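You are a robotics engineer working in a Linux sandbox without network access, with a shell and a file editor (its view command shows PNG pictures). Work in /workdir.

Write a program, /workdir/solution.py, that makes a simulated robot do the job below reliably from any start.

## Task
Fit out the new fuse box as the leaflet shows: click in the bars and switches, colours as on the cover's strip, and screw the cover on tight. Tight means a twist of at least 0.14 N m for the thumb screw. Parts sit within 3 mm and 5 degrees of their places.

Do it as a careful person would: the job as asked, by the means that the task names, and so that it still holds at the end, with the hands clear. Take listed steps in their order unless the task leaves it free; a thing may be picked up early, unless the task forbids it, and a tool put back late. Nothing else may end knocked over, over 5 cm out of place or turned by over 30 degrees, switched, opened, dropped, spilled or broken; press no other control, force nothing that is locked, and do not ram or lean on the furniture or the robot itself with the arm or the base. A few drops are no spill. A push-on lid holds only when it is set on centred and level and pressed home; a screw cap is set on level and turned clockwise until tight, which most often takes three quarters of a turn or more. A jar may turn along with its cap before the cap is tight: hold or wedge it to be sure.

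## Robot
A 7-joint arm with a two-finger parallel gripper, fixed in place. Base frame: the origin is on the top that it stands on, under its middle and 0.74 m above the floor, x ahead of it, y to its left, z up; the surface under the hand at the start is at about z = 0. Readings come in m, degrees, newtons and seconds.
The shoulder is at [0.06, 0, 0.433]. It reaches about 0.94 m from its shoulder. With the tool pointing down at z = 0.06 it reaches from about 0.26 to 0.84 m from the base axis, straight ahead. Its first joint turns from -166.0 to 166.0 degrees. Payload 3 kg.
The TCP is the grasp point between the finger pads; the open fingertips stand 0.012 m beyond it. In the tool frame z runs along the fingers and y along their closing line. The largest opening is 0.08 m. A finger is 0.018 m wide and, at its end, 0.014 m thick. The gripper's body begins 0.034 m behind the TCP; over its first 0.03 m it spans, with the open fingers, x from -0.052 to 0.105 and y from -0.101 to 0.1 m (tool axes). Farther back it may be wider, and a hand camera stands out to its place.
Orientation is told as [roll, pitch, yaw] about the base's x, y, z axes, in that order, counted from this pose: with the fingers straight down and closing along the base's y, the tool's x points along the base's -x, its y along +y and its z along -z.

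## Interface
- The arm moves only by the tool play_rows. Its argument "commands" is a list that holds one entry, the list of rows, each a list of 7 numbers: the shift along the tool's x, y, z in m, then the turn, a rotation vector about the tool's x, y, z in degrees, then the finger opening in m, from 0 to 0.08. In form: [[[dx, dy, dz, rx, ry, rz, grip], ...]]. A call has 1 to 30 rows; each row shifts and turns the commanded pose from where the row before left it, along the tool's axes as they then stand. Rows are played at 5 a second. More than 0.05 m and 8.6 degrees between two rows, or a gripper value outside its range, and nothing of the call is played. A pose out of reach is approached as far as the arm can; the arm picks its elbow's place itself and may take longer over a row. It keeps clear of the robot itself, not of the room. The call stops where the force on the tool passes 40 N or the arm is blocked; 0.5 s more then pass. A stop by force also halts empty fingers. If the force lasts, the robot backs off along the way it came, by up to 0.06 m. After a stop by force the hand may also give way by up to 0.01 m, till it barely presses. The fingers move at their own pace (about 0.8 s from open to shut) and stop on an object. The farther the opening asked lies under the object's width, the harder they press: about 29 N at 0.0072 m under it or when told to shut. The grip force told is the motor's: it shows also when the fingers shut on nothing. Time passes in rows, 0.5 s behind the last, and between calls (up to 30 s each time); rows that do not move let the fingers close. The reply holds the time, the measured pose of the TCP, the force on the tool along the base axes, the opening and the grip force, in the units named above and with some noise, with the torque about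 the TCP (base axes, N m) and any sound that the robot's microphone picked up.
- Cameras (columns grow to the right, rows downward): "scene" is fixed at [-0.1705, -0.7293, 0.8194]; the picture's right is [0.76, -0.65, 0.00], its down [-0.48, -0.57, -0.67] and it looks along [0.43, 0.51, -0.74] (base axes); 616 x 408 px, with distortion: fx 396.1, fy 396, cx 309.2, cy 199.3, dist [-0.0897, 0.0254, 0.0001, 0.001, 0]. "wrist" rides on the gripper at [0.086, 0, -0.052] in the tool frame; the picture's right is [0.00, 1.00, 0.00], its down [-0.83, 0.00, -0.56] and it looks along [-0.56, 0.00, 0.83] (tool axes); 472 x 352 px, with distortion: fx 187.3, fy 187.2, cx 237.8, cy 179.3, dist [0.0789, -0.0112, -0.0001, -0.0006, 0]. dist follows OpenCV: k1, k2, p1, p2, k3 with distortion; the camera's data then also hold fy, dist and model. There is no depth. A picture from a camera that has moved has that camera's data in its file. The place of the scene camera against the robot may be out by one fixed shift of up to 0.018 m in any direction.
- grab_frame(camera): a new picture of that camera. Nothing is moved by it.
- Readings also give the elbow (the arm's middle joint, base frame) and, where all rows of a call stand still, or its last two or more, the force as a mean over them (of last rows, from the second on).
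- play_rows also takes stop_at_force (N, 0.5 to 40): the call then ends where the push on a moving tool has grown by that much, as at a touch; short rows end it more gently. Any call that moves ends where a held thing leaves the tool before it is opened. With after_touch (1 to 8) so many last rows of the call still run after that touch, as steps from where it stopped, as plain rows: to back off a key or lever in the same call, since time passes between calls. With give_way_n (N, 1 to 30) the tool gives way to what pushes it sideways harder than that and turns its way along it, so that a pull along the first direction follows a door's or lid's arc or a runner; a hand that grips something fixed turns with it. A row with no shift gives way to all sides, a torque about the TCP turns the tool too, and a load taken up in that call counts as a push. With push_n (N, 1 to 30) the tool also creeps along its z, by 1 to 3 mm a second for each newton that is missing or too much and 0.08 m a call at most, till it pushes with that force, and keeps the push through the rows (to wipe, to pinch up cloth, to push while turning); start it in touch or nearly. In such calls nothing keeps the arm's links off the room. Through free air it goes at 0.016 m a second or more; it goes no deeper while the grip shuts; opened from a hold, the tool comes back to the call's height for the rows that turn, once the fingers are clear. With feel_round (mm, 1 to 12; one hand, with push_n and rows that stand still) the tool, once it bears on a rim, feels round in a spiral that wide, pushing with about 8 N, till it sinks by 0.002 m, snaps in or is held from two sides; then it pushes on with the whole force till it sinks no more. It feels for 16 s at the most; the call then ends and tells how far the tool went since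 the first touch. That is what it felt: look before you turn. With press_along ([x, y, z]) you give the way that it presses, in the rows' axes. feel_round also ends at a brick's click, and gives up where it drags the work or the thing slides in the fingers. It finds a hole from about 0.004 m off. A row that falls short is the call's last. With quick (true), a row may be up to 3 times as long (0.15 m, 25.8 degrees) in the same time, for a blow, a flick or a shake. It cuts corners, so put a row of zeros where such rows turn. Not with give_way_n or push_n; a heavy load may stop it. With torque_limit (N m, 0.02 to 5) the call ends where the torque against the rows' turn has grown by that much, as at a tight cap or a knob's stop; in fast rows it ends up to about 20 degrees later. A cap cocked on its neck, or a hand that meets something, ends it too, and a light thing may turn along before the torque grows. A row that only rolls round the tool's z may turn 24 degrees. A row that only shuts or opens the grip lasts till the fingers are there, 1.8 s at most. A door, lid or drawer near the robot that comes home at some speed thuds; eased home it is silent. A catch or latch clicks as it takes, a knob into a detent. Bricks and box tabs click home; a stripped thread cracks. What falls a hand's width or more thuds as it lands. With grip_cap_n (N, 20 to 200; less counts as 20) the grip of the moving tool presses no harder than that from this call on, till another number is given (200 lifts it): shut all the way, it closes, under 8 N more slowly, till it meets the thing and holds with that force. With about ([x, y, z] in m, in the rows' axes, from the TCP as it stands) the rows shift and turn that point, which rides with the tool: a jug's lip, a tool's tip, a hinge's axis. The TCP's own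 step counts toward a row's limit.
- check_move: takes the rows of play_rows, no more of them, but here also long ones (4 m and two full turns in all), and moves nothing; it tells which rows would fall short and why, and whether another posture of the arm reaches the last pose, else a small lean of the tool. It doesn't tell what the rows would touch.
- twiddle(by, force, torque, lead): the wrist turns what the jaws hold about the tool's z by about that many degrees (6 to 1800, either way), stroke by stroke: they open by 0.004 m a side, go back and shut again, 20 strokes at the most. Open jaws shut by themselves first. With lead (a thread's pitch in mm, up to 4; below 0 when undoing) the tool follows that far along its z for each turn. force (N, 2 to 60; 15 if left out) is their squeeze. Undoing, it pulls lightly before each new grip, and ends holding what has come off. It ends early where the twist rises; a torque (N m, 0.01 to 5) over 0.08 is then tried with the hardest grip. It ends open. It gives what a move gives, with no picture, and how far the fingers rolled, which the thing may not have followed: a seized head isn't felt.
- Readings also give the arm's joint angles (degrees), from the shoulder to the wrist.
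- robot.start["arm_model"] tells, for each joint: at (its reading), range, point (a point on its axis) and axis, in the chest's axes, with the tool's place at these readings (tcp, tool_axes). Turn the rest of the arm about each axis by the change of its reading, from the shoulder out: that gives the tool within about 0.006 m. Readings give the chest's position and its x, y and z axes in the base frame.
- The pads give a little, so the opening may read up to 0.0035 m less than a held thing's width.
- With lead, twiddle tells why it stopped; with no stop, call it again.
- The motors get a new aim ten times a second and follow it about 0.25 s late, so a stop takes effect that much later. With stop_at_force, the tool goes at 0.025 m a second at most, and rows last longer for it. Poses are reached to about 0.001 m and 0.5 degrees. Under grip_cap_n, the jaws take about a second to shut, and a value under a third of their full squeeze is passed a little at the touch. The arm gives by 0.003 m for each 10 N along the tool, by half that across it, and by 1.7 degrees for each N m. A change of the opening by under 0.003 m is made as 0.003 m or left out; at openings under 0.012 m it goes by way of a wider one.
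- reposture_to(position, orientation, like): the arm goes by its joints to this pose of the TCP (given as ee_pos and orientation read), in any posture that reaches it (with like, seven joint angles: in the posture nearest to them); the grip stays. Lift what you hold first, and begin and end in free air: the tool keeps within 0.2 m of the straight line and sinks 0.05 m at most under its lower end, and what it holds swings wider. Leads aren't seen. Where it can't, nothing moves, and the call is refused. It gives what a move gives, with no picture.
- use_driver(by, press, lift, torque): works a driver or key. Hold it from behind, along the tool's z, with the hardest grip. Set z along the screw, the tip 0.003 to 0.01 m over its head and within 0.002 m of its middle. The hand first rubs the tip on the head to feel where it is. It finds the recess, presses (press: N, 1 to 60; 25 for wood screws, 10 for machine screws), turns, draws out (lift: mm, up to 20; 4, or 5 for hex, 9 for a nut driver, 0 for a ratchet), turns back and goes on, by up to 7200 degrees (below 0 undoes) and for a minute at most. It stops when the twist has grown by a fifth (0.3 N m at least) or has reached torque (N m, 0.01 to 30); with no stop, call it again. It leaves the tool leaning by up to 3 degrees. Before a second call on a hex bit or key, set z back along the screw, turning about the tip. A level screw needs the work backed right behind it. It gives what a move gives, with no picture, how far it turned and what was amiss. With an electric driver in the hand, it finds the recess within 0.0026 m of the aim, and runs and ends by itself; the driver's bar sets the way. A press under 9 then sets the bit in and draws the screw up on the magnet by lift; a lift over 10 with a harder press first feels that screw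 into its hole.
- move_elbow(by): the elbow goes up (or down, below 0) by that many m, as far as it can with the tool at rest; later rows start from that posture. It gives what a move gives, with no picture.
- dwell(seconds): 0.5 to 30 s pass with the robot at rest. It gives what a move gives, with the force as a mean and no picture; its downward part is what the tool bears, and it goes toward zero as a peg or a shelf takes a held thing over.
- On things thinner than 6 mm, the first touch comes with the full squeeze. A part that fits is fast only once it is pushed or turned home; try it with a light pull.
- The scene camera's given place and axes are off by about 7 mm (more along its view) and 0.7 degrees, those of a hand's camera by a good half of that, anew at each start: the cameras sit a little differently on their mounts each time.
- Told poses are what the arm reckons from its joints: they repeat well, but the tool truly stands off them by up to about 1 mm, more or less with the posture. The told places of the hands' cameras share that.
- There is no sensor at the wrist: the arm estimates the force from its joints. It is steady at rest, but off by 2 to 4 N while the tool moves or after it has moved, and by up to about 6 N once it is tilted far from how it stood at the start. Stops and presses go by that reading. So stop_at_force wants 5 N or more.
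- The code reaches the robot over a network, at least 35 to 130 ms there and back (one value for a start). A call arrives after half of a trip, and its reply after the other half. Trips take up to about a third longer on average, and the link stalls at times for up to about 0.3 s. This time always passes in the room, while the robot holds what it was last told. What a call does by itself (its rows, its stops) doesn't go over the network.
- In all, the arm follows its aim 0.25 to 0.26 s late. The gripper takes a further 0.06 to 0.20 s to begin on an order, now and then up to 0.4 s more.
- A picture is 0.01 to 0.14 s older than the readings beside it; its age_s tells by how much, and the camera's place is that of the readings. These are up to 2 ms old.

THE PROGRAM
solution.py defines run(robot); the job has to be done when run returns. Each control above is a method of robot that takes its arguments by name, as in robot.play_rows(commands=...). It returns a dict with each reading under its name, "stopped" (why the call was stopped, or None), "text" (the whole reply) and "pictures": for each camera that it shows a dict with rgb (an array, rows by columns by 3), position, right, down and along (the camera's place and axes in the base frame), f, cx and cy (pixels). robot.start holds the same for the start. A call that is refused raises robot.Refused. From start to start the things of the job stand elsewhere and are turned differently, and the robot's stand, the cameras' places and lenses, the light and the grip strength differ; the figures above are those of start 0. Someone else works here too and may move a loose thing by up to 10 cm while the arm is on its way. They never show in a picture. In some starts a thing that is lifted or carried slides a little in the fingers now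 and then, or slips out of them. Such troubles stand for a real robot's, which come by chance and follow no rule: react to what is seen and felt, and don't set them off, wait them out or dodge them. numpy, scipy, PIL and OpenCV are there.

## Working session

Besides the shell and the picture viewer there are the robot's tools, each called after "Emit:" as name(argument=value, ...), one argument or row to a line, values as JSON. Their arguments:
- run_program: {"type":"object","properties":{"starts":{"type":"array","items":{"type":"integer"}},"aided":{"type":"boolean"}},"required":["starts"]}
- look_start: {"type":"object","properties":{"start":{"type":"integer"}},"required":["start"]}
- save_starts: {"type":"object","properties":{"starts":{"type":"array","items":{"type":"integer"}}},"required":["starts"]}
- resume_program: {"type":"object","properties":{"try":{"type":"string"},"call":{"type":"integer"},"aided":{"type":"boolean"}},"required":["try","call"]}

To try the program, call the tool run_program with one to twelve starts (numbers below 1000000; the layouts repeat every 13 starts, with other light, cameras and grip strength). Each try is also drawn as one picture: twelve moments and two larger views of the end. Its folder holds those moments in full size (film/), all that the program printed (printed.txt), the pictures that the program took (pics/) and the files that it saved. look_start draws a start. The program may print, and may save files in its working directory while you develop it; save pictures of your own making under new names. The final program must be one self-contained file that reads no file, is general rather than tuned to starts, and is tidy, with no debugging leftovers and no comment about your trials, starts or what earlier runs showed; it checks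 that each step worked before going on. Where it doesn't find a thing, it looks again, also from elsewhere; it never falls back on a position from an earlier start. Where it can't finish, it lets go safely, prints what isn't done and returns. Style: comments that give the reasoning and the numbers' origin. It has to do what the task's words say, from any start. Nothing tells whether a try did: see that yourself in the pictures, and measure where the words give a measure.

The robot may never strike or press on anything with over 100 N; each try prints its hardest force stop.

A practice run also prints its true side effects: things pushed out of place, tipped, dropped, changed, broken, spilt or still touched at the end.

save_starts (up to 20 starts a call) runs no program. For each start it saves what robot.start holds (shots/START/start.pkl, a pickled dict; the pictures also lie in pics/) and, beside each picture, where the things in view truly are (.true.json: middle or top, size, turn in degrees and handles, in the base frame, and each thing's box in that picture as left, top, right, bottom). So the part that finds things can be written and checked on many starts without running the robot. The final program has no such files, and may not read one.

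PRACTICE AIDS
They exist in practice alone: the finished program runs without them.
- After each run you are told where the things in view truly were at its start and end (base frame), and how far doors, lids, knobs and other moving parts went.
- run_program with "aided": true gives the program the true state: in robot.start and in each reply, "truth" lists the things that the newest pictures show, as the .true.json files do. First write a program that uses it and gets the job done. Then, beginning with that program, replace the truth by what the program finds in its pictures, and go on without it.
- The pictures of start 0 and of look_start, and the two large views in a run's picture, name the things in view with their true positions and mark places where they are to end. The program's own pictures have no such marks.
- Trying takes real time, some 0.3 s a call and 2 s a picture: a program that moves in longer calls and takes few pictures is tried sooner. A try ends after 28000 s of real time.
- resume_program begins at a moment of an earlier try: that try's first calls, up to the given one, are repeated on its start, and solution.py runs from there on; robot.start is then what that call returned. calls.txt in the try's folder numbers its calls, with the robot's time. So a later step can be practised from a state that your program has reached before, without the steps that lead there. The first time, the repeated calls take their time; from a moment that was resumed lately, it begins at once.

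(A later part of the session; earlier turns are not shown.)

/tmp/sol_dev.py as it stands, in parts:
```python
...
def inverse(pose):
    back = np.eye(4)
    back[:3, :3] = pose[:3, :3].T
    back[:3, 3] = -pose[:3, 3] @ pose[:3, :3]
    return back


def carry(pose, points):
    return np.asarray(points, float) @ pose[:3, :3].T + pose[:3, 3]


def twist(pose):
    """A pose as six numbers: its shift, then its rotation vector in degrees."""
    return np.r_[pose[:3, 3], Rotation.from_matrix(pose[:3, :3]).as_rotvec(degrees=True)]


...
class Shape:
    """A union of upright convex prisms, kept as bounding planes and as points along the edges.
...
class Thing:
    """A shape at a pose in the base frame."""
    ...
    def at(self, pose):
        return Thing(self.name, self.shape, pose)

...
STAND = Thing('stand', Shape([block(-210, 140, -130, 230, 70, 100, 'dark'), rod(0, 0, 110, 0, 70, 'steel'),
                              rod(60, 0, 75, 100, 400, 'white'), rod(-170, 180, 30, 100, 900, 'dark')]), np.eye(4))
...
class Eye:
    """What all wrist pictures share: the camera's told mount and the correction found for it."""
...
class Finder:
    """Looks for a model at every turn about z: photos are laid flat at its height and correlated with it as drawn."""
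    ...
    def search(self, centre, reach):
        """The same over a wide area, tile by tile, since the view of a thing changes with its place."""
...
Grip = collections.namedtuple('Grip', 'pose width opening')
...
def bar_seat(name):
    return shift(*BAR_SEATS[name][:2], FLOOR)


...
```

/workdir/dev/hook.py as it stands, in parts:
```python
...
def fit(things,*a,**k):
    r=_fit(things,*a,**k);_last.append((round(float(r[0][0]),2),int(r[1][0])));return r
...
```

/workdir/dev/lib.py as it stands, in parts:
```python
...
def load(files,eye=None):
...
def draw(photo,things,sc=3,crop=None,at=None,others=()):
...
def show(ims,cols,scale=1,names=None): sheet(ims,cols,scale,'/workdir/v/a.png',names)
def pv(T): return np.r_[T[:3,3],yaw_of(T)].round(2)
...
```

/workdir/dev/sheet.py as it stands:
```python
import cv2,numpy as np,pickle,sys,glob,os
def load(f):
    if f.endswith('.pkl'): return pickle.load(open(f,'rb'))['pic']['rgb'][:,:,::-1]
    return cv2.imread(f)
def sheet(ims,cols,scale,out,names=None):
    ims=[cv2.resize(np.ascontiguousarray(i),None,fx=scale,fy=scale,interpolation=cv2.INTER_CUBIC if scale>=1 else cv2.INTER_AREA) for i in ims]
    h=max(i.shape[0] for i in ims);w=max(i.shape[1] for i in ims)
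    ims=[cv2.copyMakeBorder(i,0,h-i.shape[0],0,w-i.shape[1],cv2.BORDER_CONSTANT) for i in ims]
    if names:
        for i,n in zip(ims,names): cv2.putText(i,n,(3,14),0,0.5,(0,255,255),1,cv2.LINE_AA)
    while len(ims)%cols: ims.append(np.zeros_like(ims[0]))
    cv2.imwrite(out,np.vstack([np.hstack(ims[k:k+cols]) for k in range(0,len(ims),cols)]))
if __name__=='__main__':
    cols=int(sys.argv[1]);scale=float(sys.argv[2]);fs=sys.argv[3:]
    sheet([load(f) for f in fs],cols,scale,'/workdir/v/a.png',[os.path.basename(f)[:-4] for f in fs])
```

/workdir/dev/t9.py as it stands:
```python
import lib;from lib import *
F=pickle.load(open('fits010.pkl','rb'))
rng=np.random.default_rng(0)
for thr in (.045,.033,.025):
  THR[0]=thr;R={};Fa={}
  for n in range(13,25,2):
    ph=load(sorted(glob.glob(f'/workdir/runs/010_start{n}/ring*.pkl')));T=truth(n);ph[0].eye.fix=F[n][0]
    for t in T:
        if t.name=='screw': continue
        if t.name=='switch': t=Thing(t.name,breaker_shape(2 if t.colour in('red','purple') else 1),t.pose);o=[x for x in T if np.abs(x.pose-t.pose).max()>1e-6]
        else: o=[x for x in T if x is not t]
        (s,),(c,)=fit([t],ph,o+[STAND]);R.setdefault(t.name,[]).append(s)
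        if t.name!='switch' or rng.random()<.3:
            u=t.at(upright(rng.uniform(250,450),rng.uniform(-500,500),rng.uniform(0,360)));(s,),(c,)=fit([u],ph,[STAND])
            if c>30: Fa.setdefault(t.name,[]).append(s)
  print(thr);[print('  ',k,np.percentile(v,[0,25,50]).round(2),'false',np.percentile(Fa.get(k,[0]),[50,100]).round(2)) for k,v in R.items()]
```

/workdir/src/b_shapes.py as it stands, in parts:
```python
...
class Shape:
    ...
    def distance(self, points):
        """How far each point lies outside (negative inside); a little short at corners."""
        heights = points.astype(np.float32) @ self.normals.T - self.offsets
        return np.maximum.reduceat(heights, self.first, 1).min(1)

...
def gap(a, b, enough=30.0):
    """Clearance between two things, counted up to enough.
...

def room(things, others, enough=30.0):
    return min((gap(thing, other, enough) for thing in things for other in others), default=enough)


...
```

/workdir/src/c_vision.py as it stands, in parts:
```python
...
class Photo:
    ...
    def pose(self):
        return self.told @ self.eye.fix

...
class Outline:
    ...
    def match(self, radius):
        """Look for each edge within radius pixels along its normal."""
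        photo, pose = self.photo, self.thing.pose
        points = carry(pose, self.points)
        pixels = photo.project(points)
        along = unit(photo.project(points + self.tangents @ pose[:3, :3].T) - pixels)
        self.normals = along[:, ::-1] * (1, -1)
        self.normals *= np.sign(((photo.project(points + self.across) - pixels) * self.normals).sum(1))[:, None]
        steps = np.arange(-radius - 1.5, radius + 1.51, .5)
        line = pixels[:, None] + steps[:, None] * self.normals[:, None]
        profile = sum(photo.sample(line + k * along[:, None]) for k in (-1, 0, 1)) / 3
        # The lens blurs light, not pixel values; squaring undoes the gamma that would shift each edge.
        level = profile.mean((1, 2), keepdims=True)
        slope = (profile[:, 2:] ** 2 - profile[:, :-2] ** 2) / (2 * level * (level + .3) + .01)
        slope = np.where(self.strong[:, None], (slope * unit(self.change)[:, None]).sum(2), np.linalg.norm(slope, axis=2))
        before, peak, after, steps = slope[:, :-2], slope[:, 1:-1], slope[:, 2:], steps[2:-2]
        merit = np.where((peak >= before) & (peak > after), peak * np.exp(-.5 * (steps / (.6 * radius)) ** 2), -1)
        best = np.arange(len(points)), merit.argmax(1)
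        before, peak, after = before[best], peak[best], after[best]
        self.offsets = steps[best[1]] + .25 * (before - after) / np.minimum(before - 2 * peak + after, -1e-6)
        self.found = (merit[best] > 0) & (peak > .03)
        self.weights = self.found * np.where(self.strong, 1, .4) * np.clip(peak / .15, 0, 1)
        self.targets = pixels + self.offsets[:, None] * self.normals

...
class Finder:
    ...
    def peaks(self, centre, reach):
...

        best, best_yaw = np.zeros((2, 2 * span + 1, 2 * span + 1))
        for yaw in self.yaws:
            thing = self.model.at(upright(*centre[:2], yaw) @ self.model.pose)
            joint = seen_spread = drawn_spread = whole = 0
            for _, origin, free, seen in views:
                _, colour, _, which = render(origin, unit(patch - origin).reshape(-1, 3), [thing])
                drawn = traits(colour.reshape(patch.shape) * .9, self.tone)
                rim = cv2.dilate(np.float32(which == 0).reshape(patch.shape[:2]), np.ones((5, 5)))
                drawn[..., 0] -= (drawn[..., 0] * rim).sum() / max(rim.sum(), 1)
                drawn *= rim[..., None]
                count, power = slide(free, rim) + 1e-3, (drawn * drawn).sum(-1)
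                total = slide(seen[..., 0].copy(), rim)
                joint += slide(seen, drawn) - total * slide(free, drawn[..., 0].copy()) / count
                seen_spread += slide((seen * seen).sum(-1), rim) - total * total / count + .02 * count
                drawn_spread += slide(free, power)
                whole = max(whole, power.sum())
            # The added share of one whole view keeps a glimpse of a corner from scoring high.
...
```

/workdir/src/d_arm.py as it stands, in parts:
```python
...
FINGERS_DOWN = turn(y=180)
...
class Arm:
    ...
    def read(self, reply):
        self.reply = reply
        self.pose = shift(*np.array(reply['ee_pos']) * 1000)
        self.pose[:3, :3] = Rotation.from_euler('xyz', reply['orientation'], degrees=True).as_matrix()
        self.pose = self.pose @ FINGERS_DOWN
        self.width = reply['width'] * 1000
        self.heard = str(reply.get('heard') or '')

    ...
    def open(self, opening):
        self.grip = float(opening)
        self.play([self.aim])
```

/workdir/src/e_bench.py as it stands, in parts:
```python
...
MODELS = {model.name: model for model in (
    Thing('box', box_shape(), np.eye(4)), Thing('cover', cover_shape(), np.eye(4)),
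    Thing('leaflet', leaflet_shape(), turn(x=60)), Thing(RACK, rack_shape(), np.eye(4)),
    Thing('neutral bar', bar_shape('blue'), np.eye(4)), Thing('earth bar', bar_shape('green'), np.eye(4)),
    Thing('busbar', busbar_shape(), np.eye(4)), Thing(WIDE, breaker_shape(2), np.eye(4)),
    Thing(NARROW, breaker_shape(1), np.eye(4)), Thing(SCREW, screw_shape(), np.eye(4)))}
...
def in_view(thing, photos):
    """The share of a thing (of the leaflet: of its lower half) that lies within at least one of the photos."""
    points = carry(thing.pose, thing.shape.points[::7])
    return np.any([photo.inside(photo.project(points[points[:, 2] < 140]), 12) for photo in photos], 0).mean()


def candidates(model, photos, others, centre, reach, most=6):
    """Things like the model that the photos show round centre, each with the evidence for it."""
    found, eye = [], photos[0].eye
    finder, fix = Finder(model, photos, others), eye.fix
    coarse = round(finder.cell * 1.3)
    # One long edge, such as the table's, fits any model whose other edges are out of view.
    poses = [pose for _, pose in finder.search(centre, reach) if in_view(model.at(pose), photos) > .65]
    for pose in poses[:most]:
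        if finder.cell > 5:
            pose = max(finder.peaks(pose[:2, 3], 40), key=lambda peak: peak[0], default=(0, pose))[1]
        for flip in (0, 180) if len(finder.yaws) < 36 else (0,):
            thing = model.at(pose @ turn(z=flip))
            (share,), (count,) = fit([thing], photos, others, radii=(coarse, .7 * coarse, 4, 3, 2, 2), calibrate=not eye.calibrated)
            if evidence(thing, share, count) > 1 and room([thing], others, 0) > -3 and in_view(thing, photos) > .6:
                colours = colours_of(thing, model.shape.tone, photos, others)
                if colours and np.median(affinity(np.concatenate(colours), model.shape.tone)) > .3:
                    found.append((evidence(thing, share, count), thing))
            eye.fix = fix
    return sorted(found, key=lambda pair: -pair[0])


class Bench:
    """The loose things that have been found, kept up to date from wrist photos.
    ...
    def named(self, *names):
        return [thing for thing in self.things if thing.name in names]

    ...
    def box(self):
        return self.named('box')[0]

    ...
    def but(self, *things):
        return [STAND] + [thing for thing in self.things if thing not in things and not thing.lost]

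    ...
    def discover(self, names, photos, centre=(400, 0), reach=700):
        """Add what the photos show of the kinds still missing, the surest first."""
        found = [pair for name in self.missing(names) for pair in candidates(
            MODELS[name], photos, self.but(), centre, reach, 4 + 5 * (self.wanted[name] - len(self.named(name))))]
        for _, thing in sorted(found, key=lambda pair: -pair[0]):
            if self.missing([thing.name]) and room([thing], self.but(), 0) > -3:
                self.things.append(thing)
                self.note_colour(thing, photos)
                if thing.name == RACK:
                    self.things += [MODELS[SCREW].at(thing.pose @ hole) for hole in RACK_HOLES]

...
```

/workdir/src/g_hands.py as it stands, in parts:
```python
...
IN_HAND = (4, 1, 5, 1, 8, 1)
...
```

```bash
cd /workdir; cut -c1-190 runs/011_start11/log.txt | grep -v ' photo$' | head -120
```

```text
   0  survey
  30   complete  [,,]
  42   fix [ 3.6  2.   5.   0.1 -0.1  0. ] cpu 121
  42   box@[338.3 250.7   1.4  -0.   -0.1   5.1] 
  42   cover@[-20.  280.2   0.3  -0.   -0.1  -7.7] 
  42   busbar@[355.6 419.    0.4  -0.    0.  172.8] 
  42   wide switch@[597.2 272.8   0.5   0.   -0.   11.8] purple
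  42   breaker@[793.9 329.1   0.4  -0.    0.   -0.6] blue
  42   breaker@[648.4 442.5   0.3  -0.   -0.   17.6] black
  42   screw rack@[560.4 450.6   0.1   0.   -0.    0.8] 
  42   thumb screw@[535.4 450.2   8.1   0.   -0.    0.8] 
  42   thumb screw@[585.4 450.9   8.1   0.   -0.    0.8] 
  42   neutral bar@[ 51.3 475.2   0.1  -0.   -0.   -1. ] 
  42   wide switch@[589.  137.5   0.6  -0.    0.  -16.4] red
  42   breaker@[667.8 314.9   0.4  -0.   -0.   -7.6] yellow
  42   earth bar@[151.2 447.3   0.2  -0.    0.  163. ] 
  42   breaker@[723.  443.2   0.4   0.   -0.  -25.2] orange
  42   breaker@[605.7 274.6   0.4  -0.   -0.   11.8] 
  42   leaflet@[ 352.2 -129.5   -0.     0.1   90.   155.8] 
  42   breaker@[588.2 271.4   0.4  -0.   -0.   12. ] 
  42   breaker@[667.5 315.    0.1  -0.    0.   -7.2] 
  42   breaker@[698.8 208.6   0.1  -0.   -0.   -0.5] green
  42  === step 1 clock 121.1 cpu 121
  43  read_cover
  43   complete [cover]
  49   ['green', 'orange', 'blue', 'yellow', 'black', 'blue', 'blue', 'black', 'purple', 'red']
  49  === step 2 clock 133.3 cpu 121
  50  place_box
  50   merit 25 box@[338.3 250.7   1.4  -0.   -0.1   5.1]
  50  === step 3 clock 134.2 cpu 121
  51  fit_bar neutral bar
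  51   complete [neutral bar]
  51   grasp neutral bar@[ 51.3 475.2   0.1  -0.   -0.   -1. ]   
  56    > play_ro {'stop_at_force': 9} [ 51.7 474.4  23.6] F [-1.0, 1.4, 1.0] w 28.0   
  57    grip [   0.6    0.3   23.2   -0.3    0.5 -179.8] w 11.3 q [78.4, 44.1, 6.0, 130.5, -37.0, 6.6, -59.9]
  57   bring [60.  60.  17.5  0.   0.   0. ] 0 8
  60    hold [(0.92, 79)] [  -0.4    0.4   21.4   -0.3    0.  -179.6]
  60    refresh box True [(0.89, 336)] moved [-0.4 -0.6  0.  -0.   0.  -0. ]
  62    > play_ro {'stop_at_force': 9} [391.5 315.8  48.7] F [-2.3, 0.9, -0.1] w 11.3   
  63    hold [(0.71, 85)] [ -0.3   0.7  22.5   3.7   0.5 180. ]
  63    refresh box True [(0.85, 60)] moved [-0.  -0.   0.3 -0.   0.  -0.1]
  64   push_home [10,18,27]
  65    > play_ro {'push_n': 10} [391.9 316.2  46. ] F [-3.7, -0.8, 9.0] w 11.3   
  66    > play_ro {'push_n': 18} [392.  316.4  42. ] F [-2.1, 2.0, 11.9] w 11.4   
  67    > play_ro {'push_n': 27} [392.4 316.4  40.6] F [-3.8, -3.1, 26.5] w 11.3  HEARD snap 
  68    > play_ro {'push_n': 2} [392.4 316.4  40.6] F [2.5, 3.0, 1.5] w 11.3   
  68    clicked [60.4 60.6 16.4 -0.  -0.1 -0.1]
  70  === step 4 clock 166.3 cpu 122
  71  fit_bar earth bar
  71   complete [earth bar]
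  71   grasp earth bar@[150.7 445.9   0.2  -0.    0.  164. ]   
  74    refresh box True [(0.91, 43)] moved [-0.6 -0.9 -0.1 -0.  -0.   0. ]
  76    > play_ro {'stop_at_force': 9} [149.7 446.2  22.2] F [-1.0, 1.4, 1.4] w 28.3   
  77    grip [ 0.3  0.3 22.1  0.3 -0.  -0. ] w 11.3 q [68.8, 43.0, 3.5, 133.8, -34.4, 4.3, -57.9]
  77   bring [-60.   60.   17.5   0.    0.    0. ] 0 8
  80    hold [(0.88, 84)] [ 0.  -0.9 20.9  0.8 -0.8 -0.1]
  80    refresh box True [(0.9, 328)] moved [ 1.3  2.2 -0.  -0.   0.   0.1]
  82    > play_ro {'stop_at_force': 9} [272.4 304.6  47. ] F [0.3, 1.1, 0.9] w 11.3   
  83    hold [(0.73, 85)] [ 1.7 -0.5 20.4  0.4 -0.7  0.6]
  83    refresh box True [(0.88, 58)] moved [-0.1  0.2  0.3 -0.  -0.  -0. ]
  88   push_home [10,18,27]
  89    > play_ro {'push_n': 10} [275.1 305.7  45.3] F [-2.6, -0.6, 9.4] w 11.3   
  90    > play_ro {'push_n': 18} [275.1 305.7  45.3] F [-3.6, -1.8, 15.5] w 11.3   
  91    > play_ro {'push_n': 27} [275.1 305.7  45.2] F [-5.4, -3.8, 24.4] w 11.3   
  92    > play_ro {'push_n': 2} [275.  305.7  45.3] F [-0.9, 1.2, -0.3] w 11.3   
  92    NO CLICK [-59.9  59.9  23.2  -0.2  -0.2   0.2]
  97   push_home [10,18,27]
  98    > play_ro {'push_n': 10} [276.1 305.5  45.4] F [-2.0, 0.4, 5.2] w 11.3   
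  99    > play_ro {'push_n': 18} [276.2 305.5  45.3] F [-3.4, -2.1, 16.4] w 11.3   
 100    > play_ro {'push_n': 27} [276.2 305.6  45.3] F [-2.4, -4.9, 24.7] w 11.3   
 101    > play_ro {'push_n': 2} [275.7 305.5  45.4] F [-1.0, 1.0, 1.4] w 11.3   
 101    NO CLICK [-59.3  59.8  23.3   0.1  -0.    0.1]
 106   push_home [10,18,27]
 107    > play_ro {'push_n': 10} [274.1 306.   44.9] F [-1.5, -1.2, 9.2] w 11.3   
 108    > play_ro {'push_n': 18} [273.4 306.1  42.7] F [-5.3, -3.2, 17.6] w 11.3   
 109    > play_ro {'push_n': 27} [273.4 306.1  42.4] F [-6.3, -5.1, 26.9] w 11.3   
 110    > play_ro {'push_n': 2} [273.6 306.   42.7] F [-0.4, 0.3, 2.4] w 11.3   
 110    NO CLICK [-61.3  60.4  20.6   0.1   0.1   0.1]
 115   push_home [10,18,27]
 116    > play_ro {'push_n': 10} [274.1 306.2  42.7] F [-3.4, -3.8, 8.8] w 11.3   
 117    > play_ro {'push_n': 18} [274.  306.2  42.5] F [-5.2, -6.2, 16.3] w 11.3   
 118    > play_ro {'push_n': 27} [274.  306.2  42.5] F [-6.2, -6.0, 27.7] w 11.3   
 119    > play_ro {'push_n': 2} [274.  306.3  42.8] F [-2.3, -2.5, 2.7] w 11.3   
 119    NO CLICK [-61.   60.6  20.7  -0.1   0.3   0.1]
 124   push_home [10,18,27]
 125    > play_ro {'push_n': 10} [274.4 305.4  42.4] F [-4.2, 1.6, 7.7] w 11.3   
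 126    > play_ro {'push_n': 18} [274.4 305.6  42.3] F [-6.0, -0.5, 17.6] w 11.3   
 127    > play_ro {'push_n': 27} [274.4 305.6  42.2] F [-6.7, 0.4, 25.2] w 11.3   
 128    > play_ro {'push_n': 2} [274.5 305.6  42.7] F [-2.8, 2.0, 3.0] w 11.3   
 128    NO CLICK [-60.5  60.   20.6   0.2   0.2  -0.1]
 128   TROUBLE the earth bar does not click in
 129  put_down earth bar@[242.9 394.9   0.    0.    0.  -25. ]
 132   hold [(0.82, 92)] [ 0.5 -0.3 22.2  0.2 -0.9  0.7]
 134   > play_ro {'stop_at_force': 9} [243.7 394.8  23.8] F [-1.4, 0.8, -0.2] w 11.3 STOP stopped in row 28: the force on the tool changed by as much as was asked; the commanded pose now lie
 136  fit_bar earth bar
 136   complete [earth bar]
 136   grasp earth bar@[242.9 394.9   0.    0.    0.  -25. ]   
 139    refresh earth bar True [(0.78, 160)] moved [-2.9 -0.8  0.  -0.  -0.   0.7]
 139    refresh box True [(0.98, 162)] moved [-0.8 -0.9 -0.2  0.  -0.   0.1]
 141    > play_ro {'stop_at_force': 9} [240.7 395.5  22.7] F [-0.1, 0.8, 1.3] w 28.3   
 142    grip [  0.5   0.2  22.8  -0.2  -0.  179.9] w 11.3 q [58.5, 41.9, 0.4, 137.5, -34.4, 0.6, -62.4]
 142   bring [-60.   60.   17.5   0.    0.    0. ] 0 8
 145    hold [(0.84, 87)] [  0.5   0.6  24.3   0.1  -0.2 179.8]
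 145    refresh box True [(0.9, 365)] moved [ 0.3 -0.3 -0.1 -0.  -0.  -0.1]
 147    > play_ro {'stop_at_force': 9} [273.5 305.7  51.1] F [-0.9, 1.1, 0.6] w 10.9   
 148    hold [(0.65, 110), (0.6, 89), (0.79, 90)] [  0.8   0.8  28.6  13.1  -1.1 179.2]
 148    refresh box True [(0.88, 92)] moved [-0.1 -0.3  0.3 -0.   0.   0. ]
 153   push_home [10,18,27]
 154    > play_ro {'push_n': 10} [274.4 306.4  49.1] F [-2.6, -0.9, 8.1] w 10.9   
 155    > play_ro {'push_n': 18} [275.1 306.2  47.2] F [-3.0, -1.6, 18.1] w 11.0   
 156    > play_ro {'push_n': 27} [275.1 306.2  47.2] F [-3.6, -3.6, 30.3] w 11.0   
 157    > play_ro {'push_n': 2} [273.8 305.8  47.9] F [-1.8, -0.8, 3.3] w 11.0   
 157    NO CLICK [-59.6  60.3  17.6  -0.   -0.1  -0.1]
 158   push_home [10,18,27]
 159    > play_ro {'push_n': 10} [274.3 305.6  52.1] F [-4.1, -0.9, 9.0] w 11.0   
 160    > play_ro {'push_n': 18} [274.7 305.9  45.8] F [-4.4, -1.2, 16.5] w 11.0   
 161    > play_ro {'push_n': 27} [274.  305.7  44.5] F [-5.7, -4.1, 27.4] w 11.2  HEARD snap 
 162    > play_ro {'push_n': 2} [274.  305.7  44.5] F [-2.4, 0.4, 1.7] w 11.2   
 162    clicked [-59.4  60.2  14.2  -0.   -0.2   0. ]
 164  === step 5 clock 305.0 cpu 123
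```

```bash
cd /workdir; sed -n '/step 5/,$p' runs/011_start11/log.txt | cut -c1-170 | grep -v ' photo$' | head -24; cd dev; cat >> lib.py <<'E'
def state(f):
    """photo + bench as the program had them when it took that photo"""
    d=pickle.load(open(f,'rb'));s=d['state'];eye=Eye(s['mount']);eye.fix=s['fix'];eye.calibrated=True
    ph=load([f],eye)[0];b=Bench()
    for n,p,T,c,l in s['things']:
        t=Thing(n,Shape(p),T);t.lost=l;b.things.append(t)
    b.held=None if s['held'] is None else b.things[s['held']];b.grip=s['hold'] and Grip(*s['hold'])
    return ph,b
E
cat > t13.py <<'E'
import lib;from lib import *
print(twist(np.load('fix11.npy')))
ims=[]
for k in (60,63,80,83,145,148):
    ph,b=state(f'../runs/011_start11/p{k:04d}.pkl');t=b.held
    print(fit([t],[ph],b.but(t),IN_HAND,(8,5,3,2,2),frame=ph.tool),twist(inverse(t.pose)@ph.tool@FINGERS_DOWN))
    ims.append(draw(ph,[t,b.box],3,(480,620),at=t.middle+(0,0,-5)))
show(ims,3)
E
python t13.py
```

```text
 164  === step 5 clock 305.0 cpu 123
 165  fit_bar busbar
 165   complete [busbar]
 165   grasp busbar@[355.1 419.4   0.4   0.    0.  173. ]   
 168    refresh box None [(0.56, 450)] moved [0. 0. 0. 0. 0. 0.]
 168    TROUBLE the busbar is not as it seemed
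 169  find_again busbar@[355.1 419.4   0.4   0.    0.  173. ]
 172   found busbar@[355.1 420.2   0.   -0.   -0.  172.9]
 172  fit_bar busbar
 172   complete [busbar]
 172   grasp busbar@[355.1 420.2   0.   -0.   -0.  172.9]   
 175    refresh busbar False [(0.32, 194)] moved [0. 0. 0. 0. 0. 0.]
 175    refresh box True [(0.58, 447)] moved [-0.2  0.2 -0.   0.  -0.1 -0.2]
 175    TROUBLE the busbar is not as it seemed
 176  find_again busbar@[355.1 420.2   0.   -0.   -0.  172.9]
 179   found busbar@[355.2 420.2   0.   -0.   -0.  172.9]
 179  fit_bar busbar
 179   complete [busbar]
 179   grasp busbar@[355.2 420.2   0.   -0.   -0.  172.9]   
 182    refresh busbar False [(0.31, 195)] moved [0. 0. 0. 0. 0. 0.]
 182    refresh box None [(0.55, 451)] moved [0. 0. 0. 0. 0. 0.]
 182    TROUBLE the busbar is not as it seemed
 183  find_again busbar@[355.2 420.2   0.   -0.   -0.  172.9]
 186   found busbar@[355.  420.    0.    0.   -0.  172.9]
[ 2.84  1.41  5.12  0.12 -0.07  0.02]
(array([0.91]), array([78.])) [  -0.46    0.43   21.37   -0.39    0.02 -179.59]
(array([0.78]), array([88.])) [  -0.24    0.1    22.6    -3.5    -0.56 -178.93]
(array([0.88]), array([83.])) [ 0.1  -0.95 20.8   0.6  -0.8  -0.22]
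(array([0.74]), array([86.])) [ 1.62 -0.54 20.59  0.39 -0.84  0.56]
(array([0.85]), array([85.])) [  0.48   0.61  24.32   0.14  -0.19 179.9 ]
(array([0.64]), array([88.])) [ -2.38   0.54  23.52   3.8   -1.09 179.94]
```

View /workdir/v/a.png

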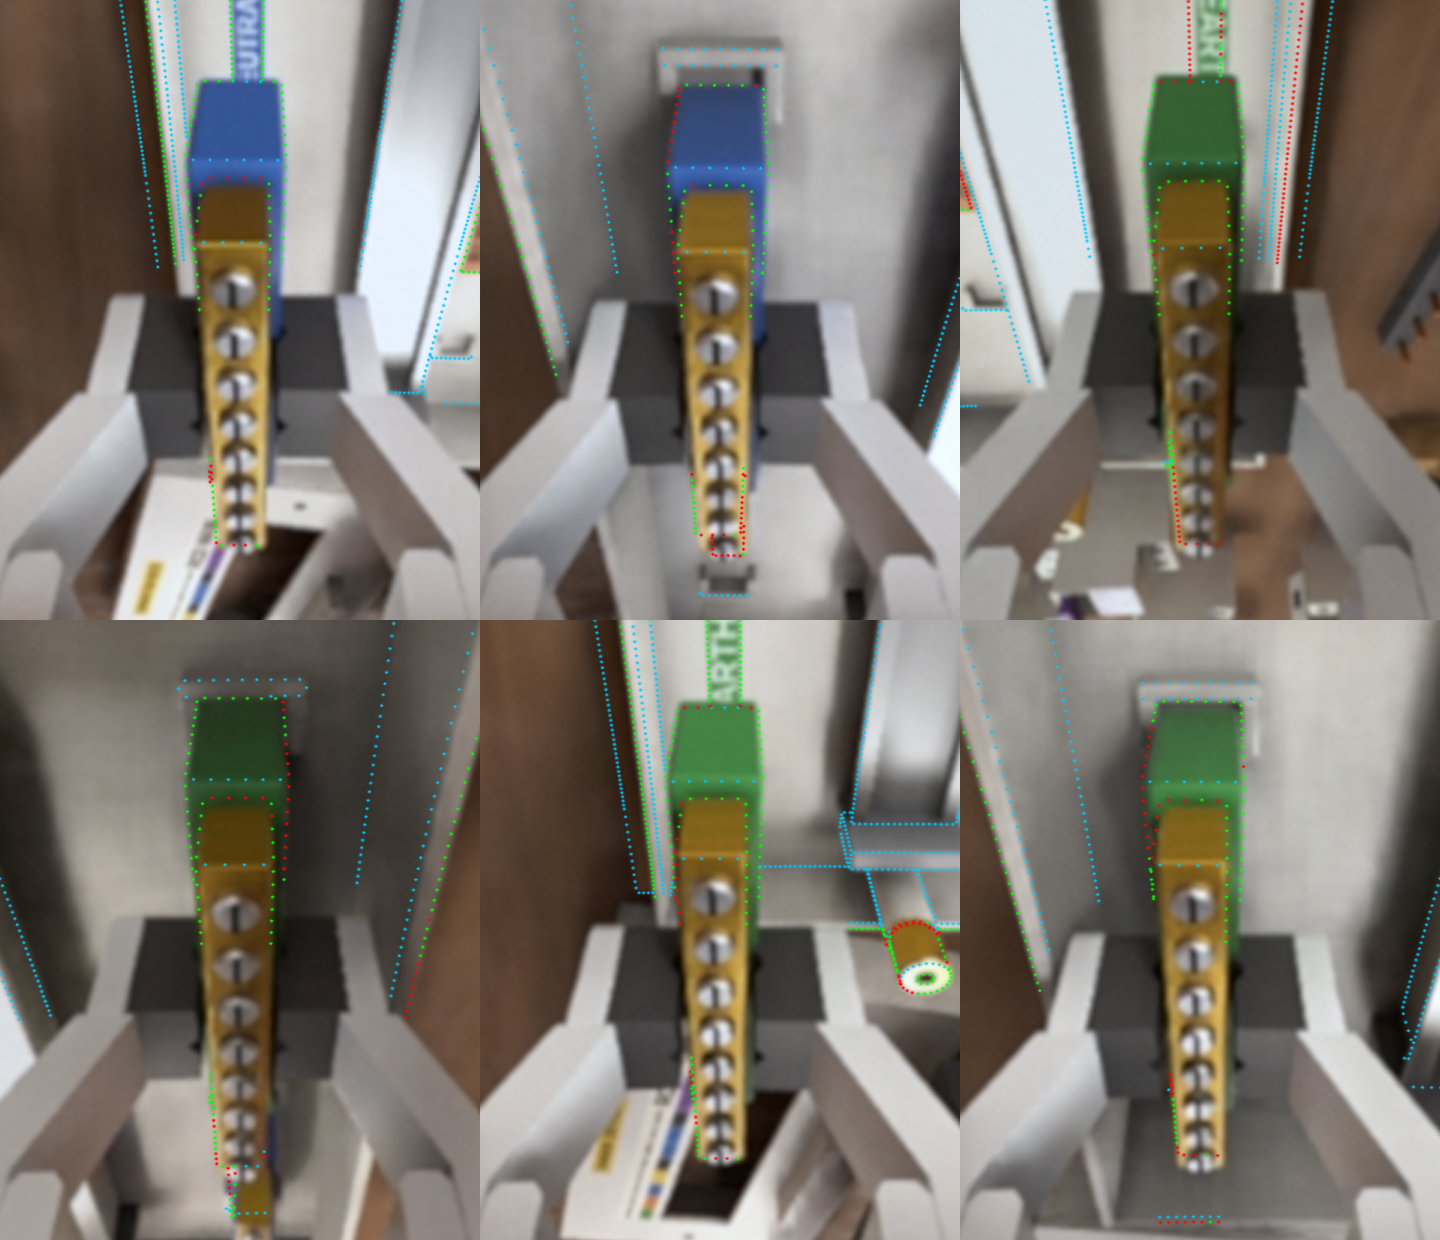

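```bash
cd /workdir/dev; cat > t13.py <<'E'
import lib;from lib import *
ph,b=state(f'../runs/011_start11/p0175.pkl');t=b.named('busbar')[0]
a=draw(ph,[t,b.box],2)
P=load(sorted(glob.glob('../runs/011_start11/p00[01]*.pkl'))[:9],ph.eye)
m=MODELS['leaflet']
print([(round(s,2),pv(p)[[0,1,3]].round(),round(in_view(m.at(p),P),2)) for s,p in Finder(m,P,[STAND,b.box]).search(b.box.middle,480)[:8]])
print([(round(e,1),pv(t.pose).round()) for e,t in candidates(m,P,[STAND,b.box],b.box.middle,480,9)])
L=m.at(np.load('leaf11.npy'));print(fit([L],P,[STAND,b.box]),in_view(L,P))
show([a,np.vstack([np.hstack([cv2.resize(draw(p,[L],1),None,fx=.66,fy=.66) for p in P[k:k+2]]) for k in (0,2,4)])],2)
E
python t13.py | sed 's/array//g;s/np.float64//g'
```

```text
[((0.67), ([ 221., -139.,    0.]), (0.75)), ((0.66), ([ 374., -139.,    0.]), (0.86)), ((0.66), ([  86., -139.,    0.]), (0.57)), ((0.66), ([1204.,  142.,   90.]), (0.78)), ((0.61), ([ 680., -139.,    0.]), (1.0)), ((0.58), ([1204.,  331.,   90.]), (0.85)), ((0.55), ([ 428., -724.,    0.]), (1.0)), ((0.54), ([ 608.,  729., -100.]), (0.91))]
[]
(([1.]), ([549.])) 1.0
```

View /workdir/v/a.png

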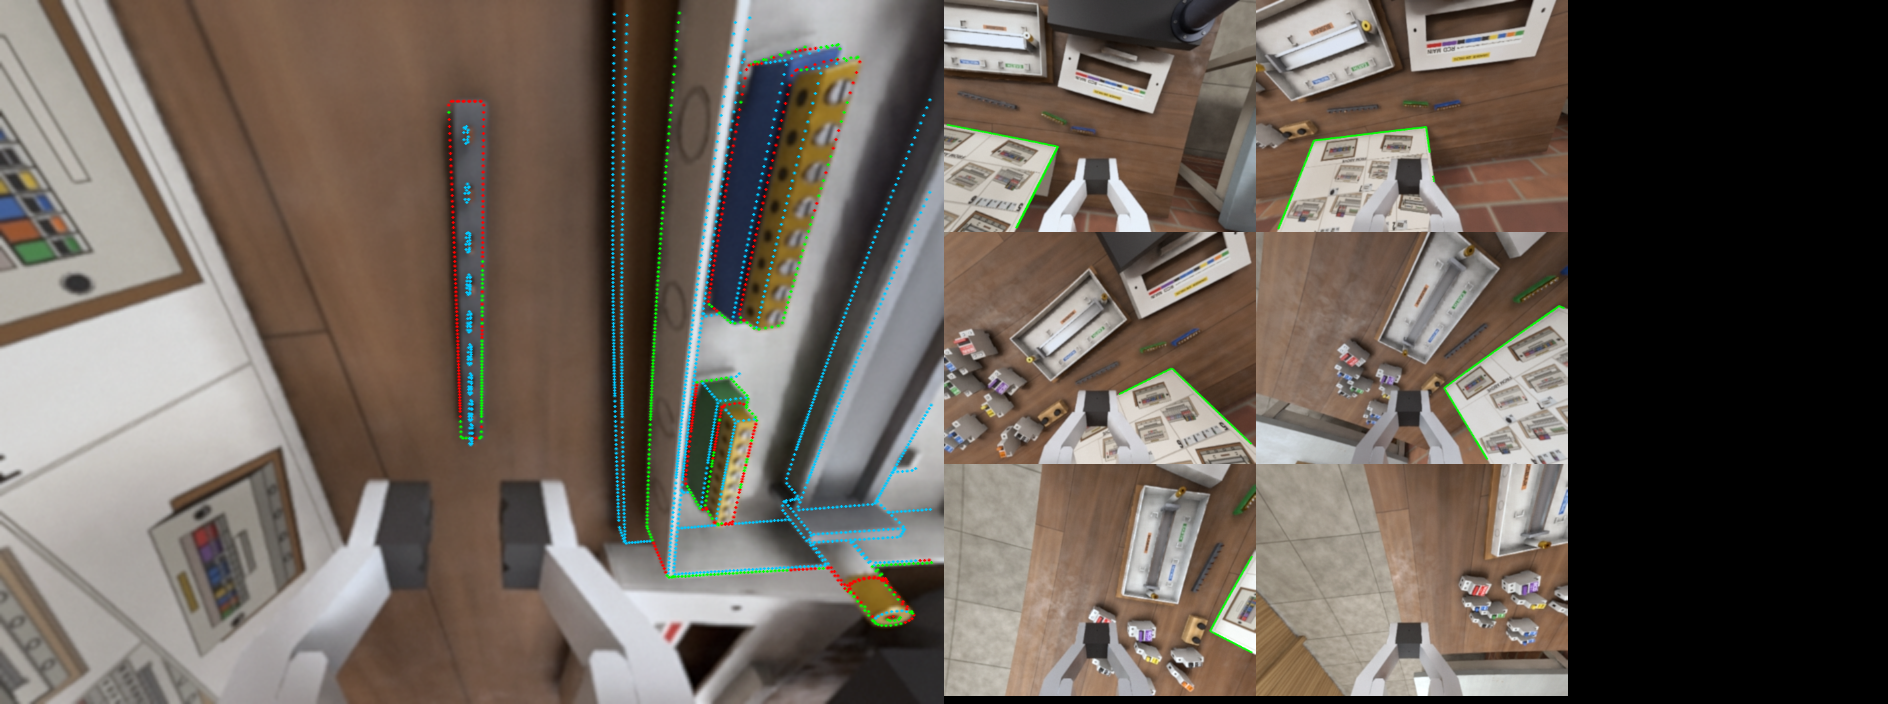

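```bash
cd /workdir; python - <<'E'
s=open('src/c_vision.py').read()
s=s.replace("steps = np.arange(-radius - 1.5, radius + 1.51, .5)","steps = np.arange(-radius - 2.5, radius + 2.51, .5)")
s=s.replace('''        slope = (profile[:, 2:] ** 2 - profile[:, :-2] ** 2) / (2 * level * (level + .3) + .01)
''','''        light = profile ** 2 / (2 * level * (level + .3) + .01)
        # The camera blurs hue more than brightness, so hue is compared over three pixels, brightness over one.
        fine, broad = light[:, 4:-2] - light[:, 2:-4], light[:, 6:] - light[:, :-6]
        slope = fine.mean(2, keepdims=True) + .7 * (broad - broad.mean(2, keepdims=True))
''')
s=s.replace("steps[2:-2]","steps[4:-4]")
s=s.replace('''                rim = cv2.dilate(np.float32(which == 0).reshape(patch.shape[:2]), np.ones((5, 5)))
''','''                # Only a band along the model's edges counts; its plain faces may bear print.
                rim = np.minimum(*(cv2.dilate(np.float32(part), np.ones((5, 5))) for part in (
                    (which == 0).reshape(patch.shape[:2]), np.hypot(drawn[..., 1], drawn[..., 2]) > .1)))
''')
open('src/c_vision.py','w').write(s)
s=open('src/b_shapes.py').read()
s=s.replace('''def room(''','''def overlap(a, b):
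    """Whether two things would fill the same space, with the inner halves of their prisms."""
    return any(other.shape.distance(carry(inverse(other.pose) @ one.pose, np.concatenate(
        [np.r_[(corners + corners.mean(0)) / 2, [corners.mean(0)]] for corners in one.shape.corners]))).min() < -1.5
        for one, other in ((a, b), (b, a))) or gap(a, b, 1) < -3


def room(''')
open('src/b_shapes.py','w').write(s)
s=open('src/e_bench.py').read()
s=s.replace("room([thing], others, 0) > -3","not any(overlap(thing, other) for other in others)").replace("room([thing], self.but(), 0) > -3","not any(overlap(thing, other) for other in self.but())")
open('src/e_bench.py','w').write(s)
E
cd dev; sed -i 's/for thr in (.045,.033,.025):/for thr in (0,):/; s/THR\[0\]=thr;//; s/t.name==.screw./t.name==SCREW/' t9.py; python t9.py; cat > t13.py <<'E'
import lib;from lib import *
ph,b=state(f'../runs/011_start11/p0175.pkl');t=b.named('busbar')[0];print(fit([t],[ph],b.but(t),(5,5,.3,.05,.05,4),(8,5,3,2,2)),pv(t.pose))
P=load(sorted(glob.glob('../runs/011_start11/p00[01]*.pkl'))[:9],ph.eye)
m=MODELS['leaflet']
print([(round(s,2),pv(p)[[0,1,3]].round(),round(in_view(m.at(p),P),2)) for s,p in Finder(m,P,[STAND,b.box]).search(b.box.middle,480)[:8]])
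print([(round(e,1),pv(t.pose).round()) for e,t in candidates(m,P,[STAND,b.box],b.box.middle,480,9)])
P=[state(f'../runs/011_start11/p{k:04d}.pkl')[0] for k in (168,172,175,179)]
bar=MODELS['neutral bar'].at(b.box.pose@bar_seat('neutral bar'));box=MODELS['box'].at(b.box.pose)
print(fit([bar,box],P,[],(3,3,2,.05,.05,1)),pv(inverse(box.pose)@bar.pose),pv(box.pose))
show([draw(P[2],[t],4,(500,700)),draw(P[2],[bar,box],5,(600,700)),draw(P[1],[bar,box],8,(600,700))],3)
E
python t13.py | sed 's/array//g;s/np.float64//g'
```

```text
0
   box [0.82 0.85 0.88] false [0.06 0.21]
   cover [0.88 0.94 0.95] false [0.12 0.21]
   busbar [0.56 0.61 0.7 ] false [0.05 0.08]
   earth bar [0.61 0.66 0.68] false [0.07 0.13]
   neutral bar [0.   0.48 0.6 ] false [0.1  0.13]
   wide switch [0.73 0.8  0.87] false [0.16 0.25]
   breaker [0.61 0.76 0.81] false [0.13 0.36]
   screw rack [1. 1. 1.] false [0.15 0.32]
(([0.38]), ([133.])) [354.6  420.77   0.08 174.54]
[((0.74), ([1204.,  142.,   90.]), (0.78)), ((0.69), ([ 230., -139.,    0.]), (0.76)), ((0.68), ([ 374., -139.,    0.]), (0.86)), ((0.67), ([338., 529., -10.]), (1.0)), ((0.67), ([  86., -139.,    0.]), (0.57)), ((0.65), ([1204.,  331.,   90.]), (0.85)), ((0.63), ([ 608., -715.,    0.]), (0.96)), ((0.62), ([ 680., -139.,    0.]), (1.0))]
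[((5.2), ([343., 526.,   2.,  -5.])), ((5.2), ([343., 526.,   2.,  -5.]))]
(([0.7, 0.6]), ([553., 988.])) [59.89 59.6  19.25 -0.21] [337.87 251.38   2.04   5.05]
```

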